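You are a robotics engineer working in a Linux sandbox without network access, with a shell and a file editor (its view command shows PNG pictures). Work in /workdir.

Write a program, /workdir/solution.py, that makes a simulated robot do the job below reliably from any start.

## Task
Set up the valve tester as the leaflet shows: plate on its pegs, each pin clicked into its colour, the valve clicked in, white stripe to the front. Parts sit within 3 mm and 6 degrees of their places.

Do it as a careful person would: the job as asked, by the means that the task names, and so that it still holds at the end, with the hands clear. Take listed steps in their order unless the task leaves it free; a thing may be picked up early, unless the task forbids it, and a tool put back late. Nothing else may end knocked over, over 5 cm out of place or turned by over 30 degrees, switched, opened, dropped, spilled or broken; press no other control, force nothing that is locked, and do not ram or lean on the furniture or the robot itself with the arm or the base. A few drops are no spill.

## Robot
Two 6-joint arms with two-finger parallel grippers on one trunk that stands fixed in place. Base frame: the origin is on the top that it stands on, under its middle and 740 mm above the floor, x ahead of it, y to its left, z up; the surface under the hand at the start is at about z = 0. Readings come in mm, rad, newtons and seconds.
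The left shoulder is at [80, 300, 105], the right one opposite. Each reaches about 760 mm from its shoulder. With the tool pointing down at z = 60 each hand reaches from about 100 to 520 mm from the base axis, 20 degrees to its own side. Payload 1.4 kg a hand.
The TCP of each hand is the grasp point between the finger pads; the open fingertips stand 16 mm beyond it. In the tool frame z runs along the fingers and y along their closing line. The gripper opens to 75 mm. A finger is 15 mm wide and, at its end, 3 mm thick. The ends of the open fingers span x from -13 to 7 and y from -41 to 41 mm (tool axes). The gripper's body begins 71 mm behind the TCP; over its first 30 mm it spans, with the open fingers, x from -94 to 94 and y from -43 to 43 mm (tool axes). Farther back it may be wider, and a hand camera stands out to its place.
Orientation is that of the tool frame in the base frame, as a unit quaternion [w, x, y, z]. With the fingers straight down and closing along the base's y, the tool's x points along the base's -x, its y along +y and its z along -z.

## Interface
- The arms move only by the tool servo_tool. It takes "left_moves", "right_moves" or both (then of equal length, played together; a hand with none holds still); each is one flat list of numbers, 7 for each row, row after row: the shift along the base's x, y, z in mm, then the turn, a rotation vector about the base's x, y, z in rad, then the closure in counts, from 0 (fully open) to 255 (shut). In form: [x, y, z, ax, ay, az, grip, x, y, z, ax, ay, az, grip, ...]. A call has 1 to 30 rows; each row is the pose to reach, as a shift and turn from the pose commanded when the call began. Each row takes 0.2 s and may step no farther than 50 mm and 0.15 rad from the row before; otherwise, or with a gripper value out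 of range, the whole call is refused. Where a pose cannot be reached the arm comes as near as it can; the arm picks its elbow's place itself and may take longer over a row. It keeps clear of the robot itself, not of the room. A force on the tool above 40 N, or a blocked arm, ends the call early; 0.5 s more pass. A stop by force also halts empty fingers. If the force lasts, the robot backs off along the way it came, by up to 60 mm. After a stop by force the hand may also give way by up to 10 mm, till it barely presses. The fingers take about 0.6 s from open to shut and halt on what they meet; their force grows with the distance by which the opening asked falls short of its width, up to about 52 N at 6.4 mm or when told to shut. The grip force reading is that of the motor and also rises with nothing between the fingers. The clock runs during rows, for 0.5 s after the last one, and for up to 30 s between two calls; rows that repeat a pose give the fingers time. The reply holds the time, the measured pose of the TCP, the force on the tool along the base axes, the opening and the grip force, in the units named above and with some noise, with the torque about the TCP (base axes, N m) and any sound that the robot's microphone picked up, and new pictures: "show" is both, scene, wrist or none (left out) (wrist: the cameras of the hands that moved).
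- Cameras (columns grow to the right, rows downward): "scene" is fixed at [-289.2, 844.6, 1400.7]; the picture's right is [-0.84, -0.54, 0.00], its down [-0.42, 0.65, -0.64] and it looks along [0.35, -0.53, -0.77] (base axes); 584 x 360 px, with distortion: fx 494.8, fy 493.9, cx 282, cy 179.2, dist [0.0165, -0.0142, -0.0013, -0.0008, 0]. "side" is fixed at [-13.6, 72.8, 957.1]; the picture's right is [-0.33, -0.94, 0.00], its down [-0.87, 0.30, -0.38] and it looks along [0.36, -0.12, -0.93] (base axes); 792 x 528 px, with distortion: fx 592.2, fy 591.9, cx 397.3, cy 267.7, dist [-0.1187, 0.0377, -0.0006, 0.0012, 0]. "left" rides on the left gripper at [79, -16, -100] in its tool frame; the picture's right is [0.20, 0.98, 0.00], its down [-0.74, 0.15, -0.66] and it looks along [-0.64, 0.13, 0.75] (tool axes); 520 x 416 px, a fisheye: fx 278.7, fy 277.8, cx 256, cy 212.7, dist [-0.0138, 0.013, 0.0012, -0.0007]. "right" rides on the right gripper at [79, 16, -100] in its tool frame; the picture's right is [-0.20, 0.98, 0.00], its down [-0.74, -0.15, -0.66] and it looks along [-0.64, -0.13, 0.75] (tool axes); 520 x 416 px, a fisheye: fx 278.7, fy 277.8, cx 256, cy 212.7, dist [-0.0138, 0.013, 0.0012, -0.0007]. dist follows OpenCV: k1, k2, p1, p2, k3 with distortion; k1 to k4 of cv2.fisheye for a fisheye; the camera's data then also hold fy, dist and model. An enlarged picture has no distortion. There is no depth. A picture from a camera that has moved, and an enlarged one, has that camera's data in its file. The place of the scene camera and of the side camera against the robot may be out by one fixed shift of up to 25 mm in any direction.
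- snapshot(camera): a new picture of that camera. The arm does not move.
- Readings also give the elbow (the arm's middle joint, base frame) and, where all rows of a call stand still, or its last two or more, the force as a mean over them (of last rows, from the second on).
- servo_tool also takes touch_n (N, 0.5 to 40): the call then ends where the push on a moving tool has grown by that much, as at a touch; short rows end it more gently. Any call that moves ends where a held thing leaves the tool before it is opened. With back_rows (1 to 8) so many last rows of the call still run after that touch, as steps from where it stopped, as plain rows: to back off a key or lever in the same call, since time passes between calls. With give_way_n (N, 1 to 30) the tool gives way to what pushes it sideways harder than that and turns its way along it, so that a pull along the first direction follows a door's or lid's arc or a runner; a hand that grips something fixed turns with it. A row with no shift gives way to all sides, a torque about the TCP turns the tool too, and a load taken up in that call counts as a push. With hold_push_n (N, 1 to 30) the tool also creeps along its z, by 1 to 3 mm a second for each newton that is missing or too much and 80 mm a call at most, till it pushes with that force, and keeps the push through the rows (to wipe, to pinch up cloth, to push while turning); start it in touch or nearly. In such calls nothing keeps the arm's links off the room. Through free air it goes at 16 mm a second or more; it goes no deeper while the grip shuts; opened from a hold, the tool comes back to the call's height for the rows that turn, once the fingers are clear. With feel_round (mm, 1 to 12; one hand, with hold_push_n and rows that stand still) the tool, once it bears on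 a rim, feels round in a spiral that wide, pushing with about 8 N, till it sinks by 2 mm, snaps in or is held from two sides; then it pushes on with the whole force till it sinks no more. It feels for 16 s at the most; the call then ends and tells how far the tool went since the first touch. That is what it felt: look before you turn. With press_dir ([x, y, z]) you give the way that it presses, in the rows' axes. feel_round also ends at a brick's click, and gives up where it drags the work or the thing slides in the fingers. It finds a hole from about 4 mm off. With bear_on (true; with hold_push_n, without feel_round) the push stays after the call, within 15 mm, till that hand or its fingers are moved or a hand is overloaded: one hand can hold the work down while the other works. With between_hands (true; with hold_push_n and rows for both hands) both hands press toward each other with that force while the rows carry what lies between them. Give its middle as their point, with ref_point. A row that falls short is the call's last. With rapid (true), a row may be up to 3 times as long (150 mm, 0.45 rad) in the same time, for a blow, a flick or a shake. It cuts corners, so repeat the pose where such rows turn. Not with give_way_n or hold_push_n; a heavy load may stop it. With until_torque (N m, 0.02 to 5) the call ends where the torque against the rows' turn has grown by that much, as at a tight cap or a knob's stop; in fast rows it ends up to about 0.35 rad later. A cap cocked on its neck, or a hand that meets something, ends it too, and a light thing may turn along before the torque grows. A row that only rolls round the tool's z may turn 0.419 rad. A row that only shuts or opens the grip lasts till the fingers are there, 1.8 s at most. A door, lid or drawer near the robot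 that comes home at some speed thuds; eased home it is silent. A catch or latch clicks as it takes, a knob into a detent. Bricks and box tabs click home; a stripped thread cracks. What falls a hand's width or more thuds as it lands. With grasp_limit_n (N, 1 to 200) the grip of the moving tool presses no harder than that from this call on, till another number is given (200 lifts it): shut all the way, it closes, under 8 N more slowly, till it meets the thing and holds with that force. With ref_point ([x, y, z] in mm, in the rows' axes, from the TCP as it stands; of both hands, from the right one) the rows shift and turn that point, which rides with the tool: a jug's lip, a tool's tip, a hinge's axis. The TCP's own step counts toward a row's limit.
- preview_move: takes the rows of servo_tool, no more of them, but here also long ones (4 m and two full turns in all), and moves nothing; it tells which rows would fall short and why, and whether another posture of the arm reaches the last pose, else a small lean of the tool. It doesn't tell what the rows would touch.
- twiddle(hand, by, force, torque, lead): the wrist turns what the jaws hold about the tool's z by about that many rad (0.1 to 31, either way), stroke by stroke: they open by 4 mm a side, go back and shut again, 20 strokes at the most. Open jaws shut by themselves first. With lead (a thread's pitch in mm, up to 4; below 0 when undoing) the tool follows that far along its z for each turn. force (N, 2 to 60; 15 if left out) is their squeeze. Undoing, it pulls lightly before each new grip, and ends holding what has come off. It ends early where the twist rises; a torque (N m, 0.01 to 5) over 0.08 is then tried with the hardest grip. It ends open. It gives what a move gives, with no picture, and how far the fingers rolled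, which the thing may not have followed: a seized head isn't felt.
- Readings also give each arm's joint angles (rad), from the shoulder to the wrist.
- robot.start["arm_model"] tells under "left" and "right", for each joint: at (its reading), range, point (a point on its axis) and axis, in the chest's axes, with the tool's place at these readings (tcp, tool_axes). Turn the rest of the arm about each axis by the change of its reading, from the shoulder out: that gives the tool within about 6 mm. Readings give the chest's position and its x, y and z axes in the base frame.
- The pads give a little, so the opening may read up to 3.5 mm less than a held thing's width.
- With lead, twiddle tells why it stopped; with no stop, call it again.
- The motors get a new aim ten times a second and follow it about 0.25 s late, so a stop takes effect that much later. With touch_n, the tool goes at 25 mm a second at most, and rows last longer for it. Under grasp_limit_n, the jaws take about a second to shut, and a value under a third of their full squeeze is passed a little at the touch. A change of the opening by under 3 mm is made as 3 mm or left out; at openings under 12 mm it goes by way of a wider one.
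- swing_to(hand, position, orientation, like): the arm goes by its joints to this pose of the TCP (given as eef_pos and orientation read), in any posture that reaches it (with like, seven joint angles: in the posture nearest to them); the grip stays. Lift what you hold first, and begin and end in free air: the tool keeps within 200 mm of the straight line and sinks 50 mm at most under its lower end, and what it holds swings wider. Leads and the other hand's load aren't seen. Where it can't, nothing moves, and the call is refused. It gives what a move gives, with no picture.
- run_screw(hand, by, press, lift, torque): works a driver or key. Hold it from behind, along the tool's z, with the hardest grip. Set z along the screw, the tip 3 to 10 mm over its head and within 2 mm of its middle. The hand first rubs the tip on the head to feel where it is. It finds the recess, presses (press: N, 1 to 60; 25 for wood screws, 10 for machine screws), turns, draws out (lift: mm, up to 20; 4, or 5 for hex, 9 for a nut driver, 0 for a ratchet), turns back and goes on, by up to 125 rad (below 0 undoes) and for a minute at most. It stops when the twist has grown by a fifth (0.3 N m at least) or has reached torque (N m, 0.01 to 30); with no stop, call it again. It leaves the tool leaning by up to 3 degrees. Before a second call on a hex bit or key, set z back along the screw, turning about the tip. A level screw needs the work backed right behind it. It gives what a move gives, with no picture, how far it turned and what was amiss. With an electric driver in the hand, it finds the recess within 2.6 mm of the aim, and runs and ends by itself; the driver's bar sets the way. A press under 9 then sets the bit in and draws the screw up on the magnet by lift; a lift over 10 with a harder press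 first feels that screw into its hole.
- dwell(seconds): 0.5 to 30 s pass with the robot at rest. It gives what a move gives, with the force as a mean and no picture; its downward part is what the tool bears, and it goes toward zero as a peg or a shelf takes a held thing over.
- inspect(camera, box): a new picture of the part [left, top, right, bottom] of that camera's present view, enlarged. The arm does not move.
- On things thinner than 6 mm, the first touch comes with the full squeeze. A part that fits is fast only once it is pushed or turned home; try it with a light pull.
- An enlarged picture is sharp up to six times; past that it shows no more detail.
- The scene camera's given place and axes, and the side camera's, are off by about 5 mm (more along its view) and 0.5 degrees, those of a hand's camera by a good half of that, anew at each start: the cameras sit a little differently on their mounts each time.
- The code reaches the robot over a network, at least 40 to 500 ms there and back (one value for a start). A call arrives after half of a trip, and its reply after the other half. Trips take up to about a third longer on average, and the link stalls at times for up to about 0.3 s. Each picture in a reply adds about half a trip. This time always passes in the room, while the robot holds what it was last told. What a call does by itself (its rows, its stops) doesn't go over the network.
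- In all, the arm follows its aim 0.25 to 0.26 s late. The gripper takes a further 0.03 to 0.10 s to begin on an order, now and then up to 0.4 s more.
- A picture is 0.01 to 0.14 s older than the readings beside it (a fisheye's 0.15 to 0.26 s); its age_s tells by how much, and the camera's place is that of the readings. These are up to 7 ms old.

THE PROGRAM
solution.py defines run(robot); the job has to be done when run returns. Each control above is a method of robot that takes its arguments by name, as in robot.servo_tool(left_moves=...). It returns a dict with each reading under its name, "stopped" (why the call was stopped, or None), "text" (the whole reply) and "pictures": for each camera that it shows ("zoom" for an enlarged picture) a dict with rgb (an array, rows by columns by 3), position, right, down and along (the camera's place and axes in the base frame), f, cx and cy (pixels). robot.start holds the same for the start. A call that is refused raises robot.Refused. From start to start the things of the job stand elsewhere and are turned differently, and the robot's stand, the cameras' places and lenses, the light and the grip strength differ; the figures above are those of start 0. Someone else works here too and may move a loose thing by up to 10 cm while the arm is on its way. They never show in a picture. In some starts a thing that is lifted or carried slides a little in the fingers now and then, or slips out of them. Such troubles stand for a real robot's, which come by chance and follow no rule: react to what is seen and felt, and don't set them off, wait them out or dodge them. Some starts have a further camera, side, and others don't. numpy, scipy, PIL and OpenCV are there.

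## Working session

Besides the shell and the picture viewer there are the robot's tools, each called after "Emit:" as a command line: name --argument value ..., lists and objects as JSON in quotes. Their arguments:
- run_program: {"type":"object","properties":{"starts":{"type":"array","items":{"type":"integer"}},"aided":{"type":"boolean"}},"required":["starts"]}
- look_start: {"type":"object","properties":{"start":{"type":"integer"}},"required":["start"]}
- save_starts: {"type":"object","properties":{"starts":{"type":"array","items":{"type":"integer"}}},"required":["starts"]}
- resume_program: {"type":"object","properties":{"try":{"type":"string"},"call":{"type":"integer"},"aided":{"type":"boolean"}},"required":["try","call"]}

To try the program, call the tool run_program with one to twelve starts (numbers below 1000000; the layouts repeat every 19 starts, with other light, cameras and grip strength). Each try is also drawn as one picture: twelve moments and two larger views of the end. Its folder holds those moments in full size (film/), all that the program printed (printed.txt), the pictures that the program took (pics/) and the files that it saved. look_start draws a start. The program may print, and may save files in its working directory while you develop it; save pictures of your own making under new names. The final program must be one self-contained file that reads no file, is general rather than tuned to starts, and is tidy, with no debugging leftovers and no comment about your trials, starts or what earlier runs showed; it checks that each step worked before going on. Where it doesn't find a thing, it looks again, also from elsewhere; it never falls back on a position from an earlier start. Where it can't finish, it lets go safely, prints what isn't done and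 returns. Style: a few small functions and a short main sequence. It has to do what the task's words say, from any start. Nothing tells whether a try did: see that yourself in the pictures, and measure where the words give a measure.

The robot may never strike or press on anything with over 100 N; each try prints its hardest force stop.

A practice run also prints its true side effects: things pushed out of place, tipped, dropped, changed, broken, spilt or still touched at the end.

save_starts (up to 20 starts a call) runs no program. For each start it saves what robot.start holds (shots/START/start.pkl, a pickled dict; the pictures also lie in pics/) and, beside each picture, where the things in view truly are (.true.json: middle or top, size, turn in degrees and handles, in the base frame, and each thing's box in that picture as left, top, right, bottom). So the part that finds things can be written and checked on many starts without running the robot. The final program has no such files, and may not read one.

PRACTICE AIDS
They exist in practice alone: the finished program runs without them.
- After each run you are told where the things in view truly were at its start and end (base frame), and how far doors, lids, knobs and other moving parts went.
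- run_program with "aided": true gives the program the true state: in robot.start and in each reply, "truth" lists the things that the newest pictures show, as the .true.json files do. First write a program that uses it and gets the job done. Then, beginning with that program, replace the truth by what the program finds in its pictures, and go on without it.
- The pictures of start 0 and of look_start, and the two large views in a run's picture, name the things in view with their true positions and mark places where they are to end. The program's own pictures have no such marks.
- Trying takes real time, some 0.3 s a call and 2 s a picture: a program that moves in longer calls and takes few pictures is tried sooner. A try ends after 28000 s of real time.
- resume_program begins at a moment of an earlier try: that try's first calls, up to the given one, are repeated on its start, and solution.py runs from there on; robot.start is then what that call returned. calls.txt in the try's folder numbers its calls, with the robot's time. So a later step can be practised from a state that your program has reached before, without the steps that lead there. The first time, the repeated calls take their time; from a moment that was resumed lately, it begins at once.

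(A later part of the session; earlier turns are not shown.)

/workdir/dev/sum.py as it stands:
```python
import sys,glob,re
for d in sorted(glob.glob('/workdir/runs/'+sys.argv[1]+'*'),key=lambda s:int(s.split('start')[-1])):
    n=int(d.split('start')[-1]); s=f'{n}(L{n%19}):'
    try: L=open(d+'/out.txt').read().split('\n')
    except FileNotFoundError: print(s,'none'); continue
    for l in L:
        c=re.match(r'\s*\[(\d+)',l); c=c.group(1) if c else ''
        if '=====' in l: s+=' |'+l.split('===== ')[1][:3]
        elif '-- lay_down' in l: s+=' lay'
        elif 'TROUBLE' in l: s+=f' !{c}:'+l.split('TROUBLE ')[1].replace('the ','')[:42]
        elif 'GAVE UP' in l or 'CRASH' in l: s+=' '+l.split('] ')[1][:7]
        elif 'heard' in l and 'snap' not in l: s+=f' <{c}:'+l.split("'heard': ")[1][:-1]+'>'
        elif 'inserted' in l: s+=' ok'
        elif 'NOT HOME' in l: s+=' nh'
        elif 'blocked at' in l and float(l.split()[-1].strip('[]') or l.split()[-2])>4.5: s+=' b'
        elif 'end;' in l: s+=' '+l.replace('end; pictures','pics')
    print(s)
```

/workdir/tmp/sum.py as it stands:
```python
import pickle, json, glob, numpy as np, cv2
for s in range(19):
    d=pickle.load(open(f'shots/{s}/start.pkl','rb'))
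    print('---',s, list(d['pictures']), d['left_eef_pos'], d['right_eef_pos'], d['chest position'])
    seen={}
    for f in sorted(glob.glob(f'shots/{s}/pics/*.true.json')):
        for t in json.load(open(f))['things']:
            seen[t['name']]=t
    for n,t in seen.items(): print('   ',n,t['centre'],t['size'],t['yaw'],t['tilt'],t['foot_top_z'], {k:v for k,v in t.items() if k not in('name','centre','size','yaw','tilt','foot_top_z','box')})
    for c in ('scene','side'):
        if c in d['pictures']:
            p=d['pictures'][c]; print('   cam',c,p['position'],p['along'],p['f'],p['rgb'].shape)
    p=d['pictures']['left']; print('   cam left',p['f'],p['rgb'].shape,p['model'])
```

```bash
cd /workdir && for r in 020 021 022 025; do python3 dev/sum.py $r; done 2>/dev/null | cut -c1-420; grep -h "stopped" runs/0[2-3]*/out.txt | grep TROUBLE | sed 's/.*TROUBLE//' | sed 's/row [0-9]*/row N/' | cut -c1-140 | sort | uniq -c | sort -rn
```

```text
152(L0): |pla ok |blu ok |red lay nh ok |yel ok |gre !378:right arm stopped: stopped in row 1 (right lay ok |bla ok |val ok [630 916s] pics 137 cpu 118
153(L1): |pla !57:plate is not where it was ok |blu lay nh ok |red ok |yel lay nh ok |gre lay nh ok |bla ok |val ok [790 1385s] pics 179 cpu 161
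154(L2): |pla ok |blu !95:blue pin is not where it was !113:blue pin is not where it was !131:blue pin is not where it was lay nh ok |red ok |yel ok |gre lay nh ok |bla nh ok |val ok [679 1235s] pics 163 cpu 150
159(L7): |pla ok |blu ok |red b ok |yel lay b nh ok |gre ok |bla ok |val ok [682 873s] pics 150 cpu 111
162(L10): |pla ok |blu lay nh !209:blue pin is not where it was ok |red lay !295:a move of right arm was refused: row 1 ste !300:red pin cannot reach its place in this gri !304:red pin cannot reach its place in this gri lay !337:right hand cannot reach down !360:right hand cannot reach down GAVE UP |yel ok |gre ok |bla ok |val ok [599 854s] pics 124 cpu 132
163(L11): |pla ok |blu ok |red ok |yel ok |gre lay nh ok |bla lay nh ok |val ok [555 933s] pics 144 cpu 122
164(L12): |pla !55:plate is not where it was ok |blu nh ok |red ok |yel ok |gre ok |bla lay nh ok |val ok [686 924s] pics 154 cpu 127
166(L14): |pla ok |blu ok |red ok |yel ok |gre lay !512:green pin is not where it was lay nh ok |bla b b b b !993:black pin does not find its way in b !1027:right arm stopped: stopped in row 3 (right lay nh !1258:black pin is not to be seen !1287:black pin is not between fingers !1310:no grip reaches black pin GAVE UP |val ok [1358 1699s] pics 205 cpu 186
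168(L16): |pla ok |blu ok |red ok |yel lay nh ok |gre ok |bla nh ok |val ok [525 868s] pics 136 cpu 112
169(L17): |pla ok |blu lay nh ok |red b ok |yel ok |gre lay nh ok |bla ok |val ok [586 903s] pics 153 cpu 127
171(L0): |pla !63:left arm stopped: stopped in row 8 (left h ok |blu ok |red lay nh ok |yel ok |gre nh ok |bla ok |val !573:right arm stopped: stopped in row 8 (right !583:valve is not between fingers ok [637 1026s] pics 148 cpu 103
172(L1): |pla !57:plate is not where it was ok |blu !127:blue pin is not where it was !147:blue pin is not where it was lay b b nh ok |red ok |yel lay b nh ok |gre lay !808:right arm stopped: stopped in row 4 (right lay nh ok |bla ok |val ok [1182 1995s] pics 224 cpu 173
178(L7): |pla ok |blu ok |red ok |yel lay nh ok |gre ok |bla ok |val ok [660 909s] pics 127 cpu 87
181(L10): |pla ok |blu lay nh ok |red lay b b b b !640:red pin does not find its way in b nh ok |yel ok |gre ok |bla ok |val ok [1019 1153s] pics 187 cpu 121
182(L11): |pla ok |blu ok |red ok |yel ok |gre lay nh ok |bla lay nh ok |val ok [583 891s] pics 143 cpu 101
183(L12): |pla ok |blu nh ok |red ok |yel ok |gre ok |bla lay nh ok |val ok [738 848s] pics 137 cpu 99
185(L14): |pla ok |blu ok |red ok |yel ok |gre lay nh ok |bla lay nh ok |val ok [866 1089s] pics 146 cpu 100
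187(L16): |pla ok |blu ok |red ok |yel lay nh ok |gre ok |bla nh ok |val ok [593 889s] pics 142 cpu 98
188(L17): |pla ok |blu lay nh ok |red b ok |yel ok |gre lay nh ok |bla ok |val ok [583 977s] pics 138 cpu 105
171(L0): |pla ok |blu ok |red !173:red pin is not where it was lay nh ok |yel ok |gre !533:green pin is not between fingers !556:green pin is not between fingers nh ok |bla ok |val ok [819 1081s] pics 149 cpu 114
191(L1): |pla ok |blu lay b nh ok |red ok |yel lay nh ok |gre lay nh ok |bla ok |val !764:right arm stopped: stopped in row 8 (right !786:valve is not between fingers !805:valve is not where it was !831:valve is not where it was !874:valve is not to be seen GAVE UP [878 1204s] pics 187 cpu 128
192(L2): |pla ok |blu lay nh ok |red ok |yel ok |gre lay nh ok |bla nh ok |val ok [686 902s] pics 156 cpu 102
193(L3): |pla ok |blu b ok |red b ok |yel ok |gre ok |bla lay nh ok |val ok [526 986s] pics 133 cpu 88
194(L4): |pla ok |blu ok |red ok |yel ok |gre nh ok |bla ok |val ok [515 779s] pics 120 cpu 72
196(L6): |pla ok |blu lay nh ok |red ok |yel ok |gre ok |bla ok |val ok [528 961s] pics 132 cpu 85
199(L9): |pla ok |blu ok |red ok |yel ok |gre lay lay lay lay lay lay lay lay lay lay nh ok |bla ok |val ok [3135 2283s] pics 164 cpu 151
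200(L10): |pla ok |blu lay nh !232:no grip reaches blue pin !238:no grip reaches blue pin !254:no grip reaches blue pin !260:no grip reaches blue pin !266:no grip reaches blue pin GAVE UP |red lay lay lay lay lay lay lay lay b b nh ok |yel ok |gre ok |bla ok |val ok [2914 1557s] pics 179 cpu 194
203(L13): |pla ok |blu ok |red ok |yel ok |gre ok |bla !336:black pin is not between fingers lay nh ok |val ok [553 855s] pics 126 cpu 84
205(L15): |pla !65:a move of left arm was refused: row 1 step ok |blu ok |red ok |yel lay b nh ok |gre ok |bla ok |val ok [547 795s] pics 131 cpu 81
208(L18): |pla ok |blu ok |red ok |yel lay nh lay nh b nh ok |gre ok |bla ok |val ok [1222 1186s] pics 156 cpu 116
214(L5): |pla ok |blu ok |red ok |yel ok |gre ok |bla ok |val ok [466 602s] pics 108 cpu 66
209(L0): |pla ok |blu ok |red lay nh ok |yel ok |gre lay nh ok |bla ok |val ok [662 991s] pics 146 cpu 148
210(L1): |pla ok |blu lay nh ok |red !276:no free way for right arm ok |yel lay nh ok |gre lay b nh ok |bla ok |val ok [855 1299s] pics 178 cpu 176
211(L2): |pla ok |blu lay nh ok |red ok |yel ok |gre lay nh ok |bla nh ok |val ok [655 1136s] pics 154 cpu 154
212(L3): |pla ok |blu ok |red ok |yel ok |gre ok |bla !337:black pin is not where it was lay b nh !473:black pin is not to be seen !517:black pin is not to be seen !556:black pin is not to be seen GAVE UP |val ok [615 1270s] pics 171 cpu 220
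213(L4): |pla ok |blu ok |red ok |yel ok |gre !327:right arm falls short nh ok |bla ok |val ok [530 899s] pics 123 cpu 123
215(L6): |pla ok |blu lay nh ok |red !248:no free way for right arm !253:no free way for right arm !258:no free way for right arm lay !302:no free way for right arm !307:no free way for right arm GAVE UP lay b b |yel ok |gre ok |bla ok |val ok [547 1090s] pics 121 cpu 147
216(L7): |pla !69:plate is not where it was !81:left camera has nowhere to look from !83:left camera has nowhere to look from !85:left camera has nowhere to look from !87:left camera has nowhere to look from GAVE UP !89:plate [91 182s] pics 28 cpu 58
217(L8): |pla ok |blu ok |red ok |yel ok |gre ok |bla ok |val ok [450 846s] pics 108 cpu 113
218(L9): |pla b ok |blu ok |red ok |yel ok |gre lay nh ok |bla ok |val ok [569 822s] pics 127 cpu 135
219(L10): |pla ok |blu lay nh ok |red lay nh ok |yel ok |gre ok |bla ok |val !646:right arm stopped: stopped in row 3 (right lay b ok !937:valve does not find its way in lay b !1111:valve is not to be made out in fingers !1122:valve is not to be made out in fingers GAVE UP lay <1133:'thud'> [1138 1686s] pics 250 cpu 226
220(L11): |pla ok |blu ok |red ok |yel ok |gre lay nh ok |bla lay nh ok |val ok [581 904s] pics 141 cpu 147
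221(L12): |pla ok |blu nh ok |red b ok |yel ok |gre ok |bla lay b ok |val ok [585 835s] pics 136 cpu 131
      5  the right arm stopped: stopped in row N (right hand): the held thing left the tool; the commanded pose is now the measured one
      2  the right arm stopped: stopped in row N (right hand): the force on the tool passed its limit at 40 N (the readings are from after the stop)
      1  the right arm stopped: stopped in row N (right hand): the force on the tool passed its limit at 41 N (the readings are from after the stop)
      1  the right arm stopped: stopped in row N (right hand): the arm was blocked; the commanded pose is now the measured one
      1  the left arm stopped: stopped in row N (left hand): the held thing left the tool; the commanded pose is now the measured one
```

Emit:
run_program --starts '[258,259,260,261,262,263,264,265,266,267,268,269]'

```text
start 258: the program ran to its end; ended at 1035 s after 685 calls; force stops 0; side effects: none; picture: runs/035_start258/film.png
truly, at the start (base frame, mm): punched test plate middle [357.0, 187.0, 21.0], turned -86.0 degrees; red pin middle [292.0, -305.0, 34.0], turned -90.0 degrees; blue pin middle [342.0, -330.0, 34.0], turned -90.0 degrees; black pin middle [299.0, -336.0, 17.0], turned 33.0 degrees; green pin middle [302.0, -266.0, 17.0], turned -9.0 degrees; yellow pin middle [342.0, -280.0, 34.0], turned -90.0 degrees; red based valve middle [423.0, -302.0, 67.0], turned -62.0 degrees; card valve tester middle [362.0, -75.0, 58.0], turned -90.0 degrees; blue job board middle [357.0, -75.0, 16.0], turned -90.0 degrees; valve tester leaflet middle [614.0, -49.0, 133.0], turned -90.0 degrees
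truly, at the end (base frame, mm): punched test plate middle [324.0, -75.0, 105.0], turned -90.0 degrees; red pin middle [350.0, -10.0, 101.0], turned -89.0 degrees; blue pin middle [298.0, -36.0, 101.0], turned -90.0 degrees; black pin middle [298.0, -88.0, 101.0], turned -65.0 degrees; green pin middle [350.0, -114.0, 101.0], turned -121.0 degrees; yellow pin middle [298.0, -140.0, 101.0], turned -89.0 degrees; red based valve middle [412.0, -153.0, 135.0], turned -90.0 degrees; card valve tester middle [362.0, -75.0, 58.0], turned -90.0 degrees; blue job board middle [357.0, -75.0, 16.0], turned -90.0 degrees; valve tester leaflet middle [614.0, -49.0, 133.0], turned -90.0 degrees
Setback: the right arm stopped: stopped in row 2 (right hand): the held thing left the tool; the commanded pose is now the measured one.
Setback: the black pin cannot reach its place in this grip.
Setback: the black pin cannot reach its place in this grip.

start 259: the program ran to its end; ended at 809 s after 638 calls; force stops 0; side effects: none; picture: runs/035_start259/film.png
truly, at the start (base frame, mm): punched test plate middle [307.0, 287.0, 21.0], turned -86.0 degrees; red pin middle [242.0, -205.0, 34.0], turned -90.0 degrees; blue pin middle [276.0, -245.0, 17.0], turned 36.0 degrees; black pin middle [227.0, -264.0, 17.0], turned -102.0 degrees; green pin middle [242.0, -155.0, 34.0], turned -90.0 degrees; yellow pin middle [292.0, -180.0, 34.0], turned -90.0 degrees; red based valve middle [372.0, -200.0, 67.0], turned -65.0 degrees; card valve tester middle [312.0, 25.0, 58.0], turned -90.0 degrees; valve tester leaflet middle [564.0, 50.0, 133.0], turned -91.0 degrees; blue job board middle [307.0, 25.0, 16.0], turned -90.0 degrees
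truly, at the end (base frame, mm): punched test plate middle [274.0, 25.0, 105.0], turned -90.0 degrees; red pin middle [300.0, 90.0, 101.0], turned -92.0 degrees; blue pin middle [248.0, 64.0, 101.0], turned -149.0 degrees; black pin middle [248.0, 12.0, 101.0], turned -126.0 degrees; green pin middle [300.0, -14.0, 101.0], turned -77.0 degrees; yellow pin middle [248.0, -40.0, 101.0], turned -76.0 degrees; red based valve middle [362.0, -53.0, 135.0], turned -91.0 degrees; card valve tester middle [312.0, 25.0, 58.0], turned -90.0 degrees; blue job board middle [307.0, 25.0, 16.0], turned -90.0 degrees; valve tester leaflet middle [564.0, 50.0, 133.0], turned -91.0 degrees

start 260: the program ran to its end; ended at 825 s after 551 calls; force stops 0; side effects: none; picture: runs/035_start260/film.png
truly, at the start (base frame, mm): punched test plate middle [357.0, 287.0, 21.0], turned -86.0 degrees; red pin middle [292.0, -205.0, 34.0], turned -90.0 degrees; blue pin middle [342.0, -230.0, 34.0], turned -90.0 degrees; black pin middle [282.0, -265.0, 17.0], turned -97.0 degrees; green pin middle [292.0, -155.0, 34.0], turned -90.0 degrees; yellow pin middle [342.0, -180.0, 34.0], turned -90.0 degrees; red based valve middle [422.0, -200.0, 67.0], turned -65.0 degrees; card valve tester middle [362.0, 25.0, 58.0], turned -90.0 degrees; blue job board middle [357.0, 25.0, 16.0], turned -90.0 degrees; valve tester leaflet middle [625.0, 53.0, 133.0], turned -91.0 degrees
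truly, at the end (base frame, mm): punched test plate middle [324.0, 25.0, 105.0], turned -90.0 degrees; red pin middle [350.0, 90.0, 101.0], turned -74.0 degrees; blue pin middle [298.0, 64.0, 101.0], turned -59.0 degrees; black pin middle [298.0, 12.0, 101.0], turned -130.0 degrees; green pin middle [350.0, -14.0, 101.0], turned -69.0 degrees; yellow pin middle [298.0, -40.0, 101.0], turned -89.0 degrees; red based valve middle [412.0, -53.0, 135.0], turned -90.0 degrees; card valve tester middle [362.0, 25.0, 58.0], turned -90.0 degrees; blue job board middle [357.0, 25.0, 16.0], turned -90.0 degrees; valve tester leaflet middle [625.0, 53.0, 133.0], turned -91.0 degrees
Setback: the plate is not where it was.

start 261: the program ran to its end; ended at 1181 s after 643 calls; force stops 0; side effects: none; picture: runs/035_start261/film.png
truly, at the start (base frame, mm): punched test plate middle [294.0, 288.0, 21.0], turned -168.0 degrees; red pin middle [242.0, -205.0, 34.0], turned -90.0 degrees; blue pin middle [292.0, -230.0, 34.0], turned -90.0 degrees; black pin middle [259.0, -258.0, 17.0], turned 6.0 degrees; green pin middle [264.0, -140.0, 17.0], turned 21.0 degrees; yellow pin middle [292.0, -180.0, 34.0], turned -90.0 degrees; red based valve middle [372.0, -200.0, 67.0], turned -65.0 degrees; card valve tester middle [312.0, 25.0, 58.0], turned -90.0 degrees; blue job board middle [307.0, 25.0, 16.0], turned -90.0 degrees; valve tester leaflet middle [563.0, 0.0, 133.0], turned -89.0 degrees
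truly, at the end (base frame, mm): punched test plate middle [274.0, 25.0, 105.0], turned -90.0 degrees; red pin middle [300.0, 90.0, 101.0], turned -91.0 degrees; blue pin middle [248.0, 64.0, 101.0], turned -91.0 degrees; black pin middle [248.0, 12.0, 101.0], turned -164.0 degrees; green pin middle [300.0, -14.0, 101.0], turned -148.0 degrees; yellow pin middle [248.0, -40.0, 101.0], turned -62.0 degrees; red based valve middle [362.0, -53.0, 135.0], turned -90.0 degrees; card valve tester middle [312.0, 25.0, 58.0], turned -90.0 degrees; blue job board middle [307.0, 25.0, 16.0], turned -90.0 degrees; valve tester leaflet middle [563.0, 0.0, 133.0], turned -89.0 degrees

start 262: the program ran to its end; ended at 889 s after 599 calls; force stops 0; side effects: none; picture: runs/035_start262/film.png
truly, at the start (base frame, mm): punched test plate middle [364.0, 248.0, 21.0], turned 104.0 degrees; red pin middle [292.0, -255.0, 34.0], turned -90.0 degrees; blue pin middle [342.0, -280.0, 34.0], turned -90.0 degrees; black pin middle [292.0, -305.0, 34.0], turned -90.0 degrees; green pin middle [292.0, -205.0, 34.0], turned -90.0 degrees; yellow pin middle [341.0, -215.0, 17.0], turned 145.0 degrees; red based valve middle [422.0, -250.0, 67.0], turned -65.0 degrees; card valve tester middle [362.0, -25.0, 58.0], turned -90.0 degrees; blue job board middle [357.0, -25.0, 16.0], turned -90.0 degrees; valve tester leaflet middle [619.0, -9.0, 133.0], turned -92.0 degrees
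truly, at the end (base frame, mm): punched test plate middle [324.0, -25.0, 105.0], turned -90.0 degrees; red pin middle [350.0, 40.0, 101.0], turned -91.0 degrees; blue pin middle [298.0, 14.0, 101.0], turned -80.0 degrees; black pin middle [298.0, -38.0, 101.0], turned -92.0 degrees; green pin middle [350.0, -64.0, 101.0], turned -91.0 degrees; yellow pin middle [298.0, -90.0, 101.0], turned 100.0 degrees; red based valve middle [412.0, -103.0, 135.0], turned -90.0 degrees; card valve tester middle [362.0, -25.0, 58.0], turned -90.0 degrees; blue job board middle [357.0, -25.0, 16.0], turned -90.0 degrees; valve tester leaflet middle [619.0, -9.0, 133.0], turned -92.0 degrees
Setback: the plate is not where it was.
Setback: the left arm stopped: stopped in row 7 (left hand): the held thing left the tool; the commanded pose is now the measured one.

start 263: the program ran to its end; ended at 1050 s after 614 calls; force stops 0; side effects: none; picture: runs/035_start263/film.png
truly, at the start (base frame, mm): punched test plate middle [357.0, 237.0, 21.0], turned -86.0 degrees; red pin middle [292.0, -255.0, 34.0], turned -90.0 degrees; blue pin middle [342.0, -280.0, 34.0], turned -90.0 degrees; black pin middle [310.0, -288.0, 17.0], turned 37.0 degrees; green pin middle [292.0, -205.0, 34.0], turned -90.0 degrees; yellow pin middle [354.0, -240.0, 17.0], turned 124.0 degrees; red based valve middle [422.0, -250.0, 67.0], turned -65.0 degrees; card valve tester middle [362.0, -25.0, 58.0], turned -90.0 degrees; blue job board middle [357.0, -25.0, 16.0], turned -90.0 degrees; valve tester leaflet middle [625.0, -35.0, 133.0], turned -90.0 degrees
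truly, at the end (base frame, mm): punched test plate middle [324.0, -25.0, 105.0], turned -90.0 degrees; red pin middle [350.0, 40.0, 101.0], turned -90.0 degrees; blue pin middle [298.0, 14.0, 101.0], turned -75.0 degrees; black pin middle [298.0, -38.0, 101.0], turned 79.0 degrees; green pin middle [350.0, -64.0, 101.0], turned -90.0 degrees; yellow pin middle [298.0, -90.0, 101.0], turned -149.0 degrees; red based valve middle [412.0, -103.0, 135.0], turned -90.0 degrees; card valve tester middle [362.0, -25.0, 58.0], turned -90.0 degrees; blue job board middle [357.0, -25.0, 16.0], turned -90.0 degrees; valve tester leaflet middle [625.0, -35.0, 133.0], turned -90.0 degrees
Setback: the plate is not where it was.

start 264: the program ran to its end; ended at 1031 s after 708 calls; force stops 0; side effects: none; picture: runs/035_start264/film.png
truly, at the start (base frame, mm): punched test plate middle [357.0, 337.0, 21.0], turned -86.0 degrees; red pin middle [292.0, -155.0, 34.0], turned -90.0 degrees; blue pin middle [324.0, -168.0, 17.0], turned 20.0 degrees; black pin middle [292.0, -205.0, 34.0], turned -90.0 degrees; green pin middle [276.0, -120.0, 17.0], turned 10.0 degrees; yellow pin middle [342.0, -130.0, 34.0], turned -90.0 degrees; red based valve middle [422.0, -150.0, 67.0], turned -65.0 degrees; card valve tester middle [362.0, 75.0, 58.0], turned -90.0 degrees; blue job board middle [357.0, 75.0, 16.0], turned -90.0 degrees; valve tester leaflet middle [623.0, 90.0, 133.0], turned -91.0 degrees
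truly, at the end (base frame, mm): punched test plate middle [324.0, 75.0, 105.0], turned -90.0 degrees; red pin middle [350.0, 140.0, 101.0], turned -46.0 degrees; blue pin middle [298.0, 114.0, 101.0], turned 169.0 degrees; black pin middle [298.0, 62.0, 101.0], turned -61.0 degrees; green pin middle [350.0, 36.0, 101.0], turned -125.0 degrees; yellow pin middle [298.0, 10.0, 101.0], turned -76.0 degrees; red based valve middle [412.0, -3.0, 135.0], turned -90.0 degrees; card valve tester middle [362.0, 75.0, 58.0], turned -90.0 degrees; blue job board middle [357.0, 75.0, 16.0], turned -90.0 degrees; valve tester leaflet middle [623.0, 90.0, 133.0], turned -91.0 degrees
Setback: the plate is not where it was.

start 265: the program ran to its end; ended at 874 s after 585 calls; force stops 0; side effects: none; picture: runs/035_start265/film.png
truly, at the start (base frame, mm): punched test plate middle [307.0, 237.0, 21.0], turned -86.0 degrees; red pin middle [242.0, -255.0, 34.0], turned -90.0 degrees; blue pin middle [292.0, -280.0, 34.0], turned -90.0 degrees; black pin middle [242.0, -305.0, 34.0], turned -90.0 degrees; green pin middle [242.0, -205.0, 34.0], turned -90.0 degrees; yellow pin middle [282.0, -216.0, 17.0], turned 168.0 degrees; red based valve middle [372.0, -250.0, 67.0], turned -65.0 degrees; card valve tester middle [312.0, -25.0, 58.0], turned -90.0 degrees; blue job board middle [307.0, -25.0, 16.0], turned -90.0 degrees; valve tester leaflet middle [564.0, -22.0, 133.0], turned -91.0 degrees
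truly, at the end (base frame, mm): punched test plate middle [274.0, -25.0, 105.0], turned -90.0 degrees; red pin middle [300.0, 40.0, 101.0], turned -91.0 degrees; blue pin middle [248.0, 14.0, 101.0], turned -91.0 degrees; black pin middle [248.0, -38.0, 101.0], turned -90.0 degrees; green pin middle [300.0, -64.0, 101.0], turned -91.0 degrees; yellow pin middle [248.0, -90.0, 101.0], turned -176.0 degrees; red based valve middle [362.0, -103.0, 135.0], turned -90.0 degrees; card valve tester middle [312.0, -25.0, 58.0], turned -90.0 degrees; blue job board middle [307.0, -25.0, 16.0], turned -90.0 degrees; valve tester leaflet middle [564.0, -22.0, 133.0], turned -91.0 degrees

start 266: the program ran to its end; ended at 1106 s after 691 calls; force stops 0; side effects: none; picture: runs/035_start266/film.png
truly, at the start (base frame, mm): punched test plate middle [353.0, 255.0, 21.0], turned -70.0 degrees; red pin middle [283.0, -239.0, 17.0], turned 102.0 degrees; blue pin middle [342.0, -280.0, 34.0], turned -90.0 degrees; black pin middle [292.0, -305.0, 34.0], turned -90.0 degrees; green pin middle [278.0, -204.0, 17.0], turned 35.0 degrees; yellow pin middle [342.0, -230.0, 34.0], turned -90.0 degrees; red based valve middle [422.0, -250.0, 67.0], turned -65.0 degrees; card valve tester middle [362.0, -25.0, 58.0], turned -90.0 degrees; blue job board middle [357.0, -25.0, 16.0], turned -90.0 degrees; valve tester leaflet middle [619.0, 1.0, 133.0], turned -92.0 degrees
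truly, at the end (base frame, mm): punched test plate middle [324.0, -25.0, 105.0], turned -90.0 degrees; red pin middle [350.0, 40.0, 101.0], turned 98.0 degrees; blue pin middle [298.0, 14.0, 101.0], turned -75.0 degrees; black pin middle [298.0, -38.0, 101.0], turned -89.0 degrees; green pin middle [350.0, -64.0, 101.0], turned 168.0 degrees; yellow pin middle [298.0, -90.0, 101.0], turned -90.0 degrees; red based valve middle [412.0, -103.0, 135.0], turned -90.0 degrees; card valve tester middle [362.0, -25.0, 58.0], turned -90.0 degrees; blue job board middle [357.0, -25.0, 16.0], turned -90.0 degrees
Setback: the plate is not where it was.

start 267: the program ran to its end; ended at 1203 s after 942 calls; force stops 0; side effects: none; picture: runs/035_start267/film.png
truly, at the start (base frame, mm): punched test plate middle [346.0, 301.0, 21.0], turned 148.0 degrees; red pin middle [292.0, -205.0, 34.0], turned -90.0 degrees; blue pin middle [325.0, -223.0, 17.0], turned 4.0 degrees; black pin middle [292.0, -255.0, 34.0], turned -90.0 degrees; green pin middle [283.0, -134.0, 17.0], turned -2.0 degrees; yellow pin middle [321.0, -179.0, 17.0], turned -95.0 degrees; red based valve middle [422.0, -200.0, 67.0], turned -65.0 degrees; card valve tester middle [362.0, 25.0, 58.0], turned -90.0 degrees; blue job board middle [357.0, 25.0, 16.0], turned -90.0 degrees; valve tester leaflet middle [627.0, 41.0, 133.0], turned -90.0 degrees
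truly, at the end (base frame, mm): punched test plate middle [325.0, 26.0, 105.0], turned -90.0 degrees; red pin middle [351.0, 91.0, 101.0], turned -46.0 degrees; blue pin middle [299.0, 65.0, 101.0], turned -118.0 degrees; black pin middle [299.0, 13.0, 101.0], turned -90.0 degrees; green pin middle [351.0, -13.0, 101.0], turned 125.0 degrees; yellow pin middle [299.0, -39.0, 101.0], turned 145.0 degrees; red based valve middle [413.0, -52.0, 135.0], turned -90.0 degrees; card valve tester middle [363.0, 26.0, 58.0], turned -90.0 degrees; blue job board middle [358.0, 25.0, 16.0], turned -90.0 degrees; valve tester leaflet middle [627.0, 41.0, 133.0], turned -90.0 degrees

start 268: the program ran to its end; ended at 1028 s after 687 calls; force stops 0; side effects: none; picture: runs/035_start268/film.png
truly, at the start (base frame, mm): punched test plate middle [357.0, 187.0, 21.0], turned -86.0 degrees; red pin middle [292.0, -305.0, 34.0], turned -90.0 degrees; blue pin middle [353.0, -341.0, 17.0], turned 115.0 degrees; black pin middle [277.0, -334.0, 17.0], turned -56.0 degrees; green pin middle [282.0, -277.0, 17.0], turned 27.0 degrees; yellow pin middle [342.0, -280.0, 34.0], turned -90.0 degrees; red based valve middle [422.0, -299.0, 67.0], turned -69.0 degrees; card valve tester middle [362.0, -75.0, 58.0], turned -90.0 degrees; blue job board middle [357.0, -75.0, 16.0], turned -90.0 degrees; valve tester leaflet middle [622.0, -90.0, 133.0], turned -91.0 degrees
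truly, at the end (base frame, mm): punched test plate middle [324.0, -75.0, 105.0], turned -90.0 degrees; red pin middle [350.0, -10.0, 101.0], turned -90.0 degrees; blue pin middle [298.0, -36.0, 101.0], turned -114.0 degrees; black pin middle [298.0, -88.0, 101.0], turned 163.0 degrees; green pin middle [350.0, -114.0, 101.0], turned 178.0 degrees; yellow pin middle [298.0, -140.0, 101.0], turned -89.0 degrees; red based valve middle [412.0, -153.0, 135.0], turned -90.0 degrees; card valve tester middle [362.0, -75.0, 58.0], turned -90.0 degrees; blue job board middle [357.0, -75.0, 16.0], turned -90.0 degrees; valve tester leaflet middle [622.0, -90.0, 133.0], turned -91.0 degrees
Setback: the right arm stopped: stopped in row 6 (right hand): the held thing left the tool; the commanded pose is now the measured one.

start 269: the program ran to its end; ended at 815 s after 519 calls; force stops 0; side effects: none; picture: runs/035_start269/film.png
truly, at the start (base frame, mm): punched test plate middle [357.0, 287.0, 21.0], turned -86.0 degrees; red pin middle [292.0, -205.0, 34.0], turned -90.0 degrees; blue pin middle [342.0, -230.0, 34.0], turned -90.0 degrees; black pin middle [295.0, -275.0, 17.0], turned 40.0 degrees; green pin middle [292.0, -155.0, 34.0], turned -90.0 degrees; yellow pin middle [342.0, -180.0, 34.0], turned -90.0 degrees; red based valve middle [422.0, -200.0, 67.0], turned -65.0 degrees; card valve tester middle [362.0, 25.0, 58.0], turned -90.0 degrees; blue job board middle [357.0, 25.0, 16.0], turned -90.0 degrees; valve tester leaflet middle [618.0, -2.0, 133.0], turned -91.0 degrees
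truly, at the end (base frame, mm): punched test plate middle [324.0, 25.0, 105.0], turned -90.0 degrees; red pin middle [350.0, 90.0, 101.0], turned -75.0 degrees; blue pin middle [298.0, 64.0, 101.0], turned -60.0 degrees; black pin middle [298.0, 12.0, 101.0], turned -73.0 degrees; green pin middle [350.0, -14.0, 101.0], turned -90.0 degrees; yellow pin middle [298.0, -40.0, 101.0], turned -91.0 degrees; red based valve middle [412.0, -53.0, 135.0], turned -90.0 degrees; card valve tester middle [362.0, 25.0, 58.0], turned -90.0 degrees; blue job board middle [357.0, 25.0, 16.0], turned -90.0 degrees
```

```bash
cd /workdir; python3 dev/sum.py 035
```

```text
258(L11): |pla ok |blu ok |red ok |yel ok |gre lay nh ok |bla !437:right arm stopped: stopped in row 2 (right !441:black pin cannot reach its place in this g !444:black pin cannot reach its place in this g lay lay nh ok |val ok [685 1035s] pics 150 cpu 119
259(L12): |pla ok |blu nh ok |red ok |yel ok |gre ok |bla lay nh ok |val ok [638 809s] pics 136 cpu 97
260(L13): |pla !56:plate is not where it was ok |blu ok |red b ok |yel ok |gre ok |bla lay nh ok |val ok [551 825s] pics 130 cpu 99
261(L14): |pla ok |blu ok |red ok |yel ok |gre lay nh ok |bla lay nh ok |val ok [643 1181s] pics 140 cpu 105
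262(L15): |pla !55:plate is not where it was !77:left arm stopped: stopped in row 7 (left h ok |blu ok |red ok |yel lay nh ok |gre ok |bla ok |val ok [599 889s] pics 141 cpu 111
263(L16): |pla !56:plate is not where it was ok |blu ok |red ok |yel lay nh ok |gre ok |bla nh ok |val ok [614 1050s] pics 146 cpu 109
264(L17): |pla !56:plate is not where it was ok |blu lay nh ok |red ok |yel ok |gre lay nh ok |bla ok |val nh ok [708 1031s] pics 164 cpu 140
265(L18): |pla ok |blu ok |red ok |yel lay nh ok |gre ok |bla ok |val ok [585 874s] pics 126 cpu 91
266(L0): |pla !56:plate is not where it was ok |blu ok |red lay nh ok |yel ok |gre lay nh ok |bla ok |val ok [691 1106s] pics 153 cpu 117
267(L1): |pla ok |blu lay nh ok |red ok |yel lay b b nh ok |gre lay b b nh ok |bla ok |val ok [942 1203s] pics 177 cpu 126
268(L2): |pla ok |blu !96:right arm stopped: stopped in row 6 (right lay nh ok |red ok |yel ok |gre lay nh ok |bla nh ok |val ok [687 1028s] pics 162 cpu 127
269(L3): |pla ok |blu ok |red ok |yel ok |gre ok |bla lay nh ok |val ok [519 814s] pics 125 cpu 86
```

```bash
cd /workdir && grep -v "preview ref" runs/035_start258/out.txt | sed -n '/===== black/,/===== valve/p' | head -60 | cut -c1-210; echo; grep -v "preview ref" runs/035_start264/out.txt | sed -n '/===== valve/,$p' | cut -c1-200
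```

```text
[420 644s] ===== black pin
   [423 653s] r n3 [0. 0. 0.]  pos [ 271.6 -312.   136.6] F [1.7 0.8 1.3] w 75.0  
[426 659s]   STUDY black pin v102 0.62 [ 289.1 -334.2   17.3] z-axis [ 54. -84.   0.] hd -57
[426 659s] plan black pin 2.3s right tool z [  8. -25. -97.] x [-29.  92. -26.] grip [-12.    0.8 -11.1] rest [ 313.1 -357.    17. ]
[426 659s] -- pick
   [427 664s] r n3 [0. 0. 0.]  pos [ 276.1 -358.1  136.6] F [0.3 0.4 0.3] w 21.1  
[431 672s]   fit look_again [104] 0.57 moved [-1.7  0.4 -0.1  0.   0.   0.3]
[434 676s]   fit look_again [105] 0.53 moved [-0.6  0.8 -0.1 -0.  -0.   0.3]
   [437 680s] r n3 [0. 0. 0.] {'grasp_limit_n': 20} pos [ 293.3 -319.6   30.2] F [ 1.9 -0.9  1.9] w 2.7 stopped in row 2 (right hand): the held thing left the tool; the commanded pose is now the measured one {'
[437 680s] TROUBLE the right arm stopped: stopped in row 2 (right hand): the held thing left the tool; the commanded pose is now the measured one
[437 680s] -- back_off
[441 686s] -- insert
[441 686s] TROUBLE the black pin cannot reach its place in this grip
[441 686s] -- back_off
[444 690s] -- insert
[444 690s] TROUBLE the black pin cannot reach its place in this grip
[444 690s] -- back_off
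[446 693s] -- lay_down
[458 708s] -- let_go
   [459 709s] r n3 [0. 0. 0.]  pos [ 290.4 -322.4   30.3] F [-1.   1.   2.8] w 25.8  
   [464 721s] r n3 [0. 0. 0.]  pos [ 265.9 -359.4  125.6] F [0.8 0.1 1.2] w 75.0  
[467 727s]   STUDY black pin v106 0.59 [ 287.6 -334.5   17.4] z-axis [ 56. -83.   0.] hd -56
[467 727s] plan black pin 3.1s right tool z [  9. -24. -97.] x [-31.  92. -26.] grip [-12.    0.8 -11.1] rest [ 237.8 -332.7   17. ]
[467 727s] -- pick
   [468 736s] r n3 [0. 0. 0.]  pos [ 270.2 -294.6  118.2] F [-1.4  0.8 -1.2] w 21.1  
[472 741s]   fit look_again [108] 0.56 moved [-1.1  0.2 -0.2  0.   0.  -0.4]
[475 744s]   fit look_again [109] 0.56 moved [-0.5 -0.  -0.1 -0.  -0.   0.3]
   [478 749s] r n3 [0. 0. 0.] {'grasp_limit_n': 20} pos [ 293.5 -321.4   30.2] F [-0.2 -0.7  0.8] w 2.9  
   [480 752s] r n3 [0. 0. 0.] {'grasp_limit_n': 200} pos [ 285.  -319.3   63.2] F [ 0.1 -0.5 -2.2] w 2.7  
[480 752s] -- lay_down
[493 769s] -- let_go
   [494 770s] r n3 [0. 0. 0.]  pos [ 253.5 -318.    30.4] F [ 0.6 -0.3  5.3] w 25.6  
   [498 779s] r n3 [0. 0. 0.]  pos [ 226.  -324.4  137.3] F [-0.1  0.5 -1.8] w 74.6  
[501 785s]   STUDY black pin v110 0.75 [ 243.3 -335.8   17.2] z-axis [   0. -100.    1.] hd -90
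[525 785s] plan black pin 0.6s right tool z [-11.  52. -85.] x [-24.  81.  53.] grip [-11.7   2.   20.3] rest None
[525 785s] -- pick
   [526 792s] r n3 [0. 0. 0.]  pos [ 255.1 -359.7  124.9] F [-2.   0.2 -1.7] w 21.1  
[530 800s]   fit look_again [112] 0.86 moved [-4.8  3.   0.2  0.  -0.  -0.4]
[533 802s]   fit look_again [113] 0.87 moved [-0.1 -0.   0.2 -0.   0.   0.1]
   [541 814s] r n3 [0. 0. 0.] {'grasp_limit_n': 20} pos [ 246.7 -355.6   29.5] F [ 2.  -3.7  6.2] w 11.5  
   [543 818s] r n3 [0. 0. 0.] {'grasp_limit_n': 200} pos [ 245.6 -355.4   54. ] F [-1.9 -0.6 -1.4] w 11.0  
[543 818s] -- insert
[548 830s] -- line_up
[552 834s]   fit measure ['l116 0.95 [ 0.2 -0.3 -0.1]', 'r117 0.97 [-0.2 -0.3  0.6]'] 0.80 moved [ 0.2 -0.1  1.4  0.3 -0.5 -0. ]
[552 834s]      off [-0.7 -0.3 31.8 -0.1 -0.2 -0.2]
[557 839s]   fit measure ['l118 0.93 [0.1 0.5 0.5]', 119] 0.75 moved [ 0.6  0.3 -0.2  0.  -0.2 -0. ]
[557 839s]   fit measure better 0.75 moved [ 0.4  0.1 -0.4  0.6 -0.9 -0. ]
[557 839s]      off [ 0.  -0.1 21.   0.8 -1.   0. ]
[570 853s]   fit measure ['l120 0.84 [0.1 0.6 0.1]', 121] 0.65 moved [-0.2 -0.1  0.1  0.2 -0.1  0. ]
[570 853s]   fit measure better 0.67 moved [-0.4 -0.2 -0.   0.6 -0.5  0. ]
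[570 853s]      off [-0.2  2.2  5.8  0.1 -0.1  0.2]
[570 853s] -- let_go
   [571 855s] r n3 [0. 0. 0.]  pos [289.3 -87.9 132.4] F [-0.8 -0.4  1.5] w 34.1  
[575 858s]   fit in_place [122, 123] 0.94 moved [-0.6  0.9  6.2 -0.1  0.2 -0. ]
[575 858s] NOT HOME  [-0.6  0.9  6.2 -0.1  0.2 -0. ]
   [579 869s] r n3 [0. 0. 0.]  pos [ 291.8 -100.4  211.6] F [-1.8 -3.5 -3.6] w 75.0  
[582 874s]   STUDY black pin v124 0.77 [290.1 -84.  104.1] z-axis [  0.   0. 100.] hd 46
[582 874s] plan black pin 0.3s right tool z [ 41. -11. -91.] x [-88.  23. -42.] grip [-2.1  3.6 25. ] rest None
[582 874s] -- pick
   [583 881s] r n3 [0. 0. 0.]  pos [ 318.7 -105.9  226. ] F [-3.7 -0.7 -2.7] w 21.4  

[591 854s] ===== valve
   [594 863s] r n3 [0. 0. 0.]  pos [ 355.3 -166.2  216.7] F [-0.1  0.6  1. ] w 74.8  
[597 867s]   STUDY valve v130 0.55 [ 418.1 -154.7   27.8] z-axis [  0.   1. 100.] hd -0
[598 867s]   stripe 132 True 24.0 from 58.0
[598 867s] plan valve 0.1s right tool z [ 59.  25. -77.] x [-70. -31. -64.] grip [-6.8  0.  91.1] rest None
[598 867s] -- pick
   [599 873s] r n3 [0. 0. 0.]  pos [ 407.7 -202.2  209.1] F [-2.8  1.2 -1.8] w 63.8  
[602 877s]   fit look_again [133] 0.67 moved [-2.6  1.7 -2.   0.1 -0.6  0.4]
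[606 881s]   fit look_again [134] 0.73 moved [ 0.2  0.7 -0.4  0.1  0.1  0.1]
   [609 885s] r n3 [0. 0. 0.] {'grasp_limit_n': 200} pos [ 414.1 -150.4  123.4] F [-1.8 -1.6  1.4] w 24.9  
   [611 889s] r n3 [0. 0. 0.] {'grasp_limit_n': 200} pos [ 412.4 -151.2  152. ] F [-1.6 -1.  -2.9] w 24.9  
[611 889s] -- insert
[617 901s] -- line_up
[622 906s]   fit measure ['l137 0.79 [-0.   0.7  0.3]', 'r138 0.76 [-0.7 -0.3  0.6]'] 0.54 moved [ 0.8 -0.2  0.4  0.4  0.2 -0.3]
[622 906s]      off [ 0.9  1.1 26.5  0.8 -0.2 -0.3]
[626 910s]   fit measure ['l139 0.52 [-0.2  0.6  0.3]', 'r140 0.50 [-0.8  0.6  0.5]'] 0.54 moved [ 0.8 -0.1  0.1  0.1  0.3 -0. ]
[626 910s]   fit measure better 0.56 moved [ 1.1 -0.3 -0.   0.2  0.5  0.1]
[626 910s]      off [-0.1 -1.4 16.1 -0.1  0.6  0.3]
[630 915s]   fit measure ['l141 0.54 [ 0.2 -0.8 -0.4]', 'r142 0.52 [-0.6  0.5  0.4]'] 0.54 moved [ 0.  -0.1  0.1  0.   0.1 -0.1]
[630 915s]   fit measure better 0.56 moved [ 1.1 -0.3 -0.2  0.1  0.7 -0.2]
[630 915s]      off [ 0.2 -0.3 16.6 -0.   0.8 -0.1]
[639 923s]   fit measure ['l143 0.38 [ 0.2  0.5 -2.9]', 'r144 0.25 [-1.3  2.6 -3.1]'] 0.51 moved [ 0.1 -0.1 -0.2  0.1  0.1  0. ]
[639 923s]   fit measure better 0.53 moved [ 1.1 -0.3 -0.5  0.2  0.4  0. ]
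[639 923s]      off [-0.1 -0.3  3.9 -0.3  0.8 -0.4]
[639 923s] -- let_go
   [640 926s] r n3 [0. 0. 0.]  pos [401.3   3.5 200. ] F [ 0.7 -0.4 -1.6] w 61.9  
[644 929s]   fit in_place [145, 146] 0.64 moved [ 0.7 -0.3  1.6 -0.3 -0.1 -0.3]
[644 929s] NOT HOME  [ 0.7 -0.3  1.6 -0.3 -0.1 -0.3]
   [647 938s] r n3 [0. 0. 0.]  pos [352.1 -57.  290.3] F [1.4 2.6 1.9] w 75.0  
[650 942s]   STUDY valve v147 0.67 [411.9  -9.7  93.7] z-axis [  1.   2. 100.] hd -0
[651 942s]   stripe 149 False -0.0 from 75.0
[653 950s]   stripe 150 False -0.0 from 55.0
[655 954s]   stripe 151 False -0.0 from 99.0
[658 963s]   stripe 152 True -4.0 from -20.0
[658 963s] plan valve 0.0s right tool z [ 63.  11. -77.] x [-76. -16. -64.] grip [-6.6 -1.8 91.1] rest None
[658 963s] -- pick
   [659 965s] r n3 [0. 0. 0.]  pos [365.8  -4.4 233.2] F [-0.8  0.4  1.5] w 64.1  
[664 973s]   fit look_again [153] 0.65 moved [0.  3.2 0.9 0.8 0.6 2.6]
[668 978s]   fit look_again [154] 0.69 moved [-0.8  0.1  0.3  0.2 -0.2  0.7]
   [671 982s] r n3 [0. 0. 0.] {'grasp_limit_n': 200} pos [406.2  -0.5 195.3] F [2.9 3.9 3.9] w 24.9  
   [673 985s] r n3 [0. 0. 0.] {'grasp_limit_n': 200} pos [404.6  -2.4 238.6] F [-2.5 -4.3 -4.5] w 24.9  
[673 985s] -- insert
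[677 992s] -- line_up
[681 996s]   fit measure ['l157 0.68 [ 1.6 -1.   0.2]', 'r158 0.71 [-0.7  0.5  1.3]'] 0.60 moved [-0.5 -0.4  0.5  0.3  0.  -0.2]
[681 996s]   fit measure better 0.61 moved [-0.5 -0.6  0.5  0.5  0.  -0.1]
[681 996s]      off [-1.7 -0.6 25.4  0.3  0.6 -0.2]
[684 999s]   fit measure ['l159 0.66 [-0.1  0.4  0.2]', 'r160 0.61 [-0.9  0.1  0.8]'] 0.63 moved [ 0.1  0.1 -0.1  0.1 -0.2  0.1]
[684 999s]      off [-0.7  1.3 19.   0.4  0.1  0. ]
[688 1004s]   fit measure ['l161 0.59 [-0.3  0.2  0.2]', 'r162 0.56 [-1.  -0.5  0.8]'] 0.61 moved [-0.1  0.4  0.  -0.   0.2  0. ]
[688 1004s]   fit measure better 0.62 moved [-0.2  0.6  0.  -0.2  0.2  0.2]
[688 1004s]      off [ 0.4  0.5 17.8 -0.  -0.1  0. ]
   [700 1016s] r n5 [-16.6 -12.7 -12.2]  pos [400.   -1.  179.9] F [ 4.4  4.5 24.3] w 24.9  {'heard': 'snap'}
[701 1018s] -- let_go
   [702 1020s] r n3 [0. 0. 0.]  pos [403.8  -0.7 200.4] F [ 1.9  2.4 -0.5] w 61.9  
[706 1023s]   fit in_place [163, 164] 0.56 moved [ 0.3 -0.1  0.5 -0.3 -0.3 -0.2]
[706 1023s]   fit in_place better 0.57 moved [ 0.3 -0.1 -4.3 -0.4 -0.4 -0.3]
[706 1023s] inserted snap [ 0.3 -0.1  0.7 -0.4 -0.4 -0.3]
[706 1023s] -- back_off
[708 1031s] end; pictures 164 cpu 140
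```

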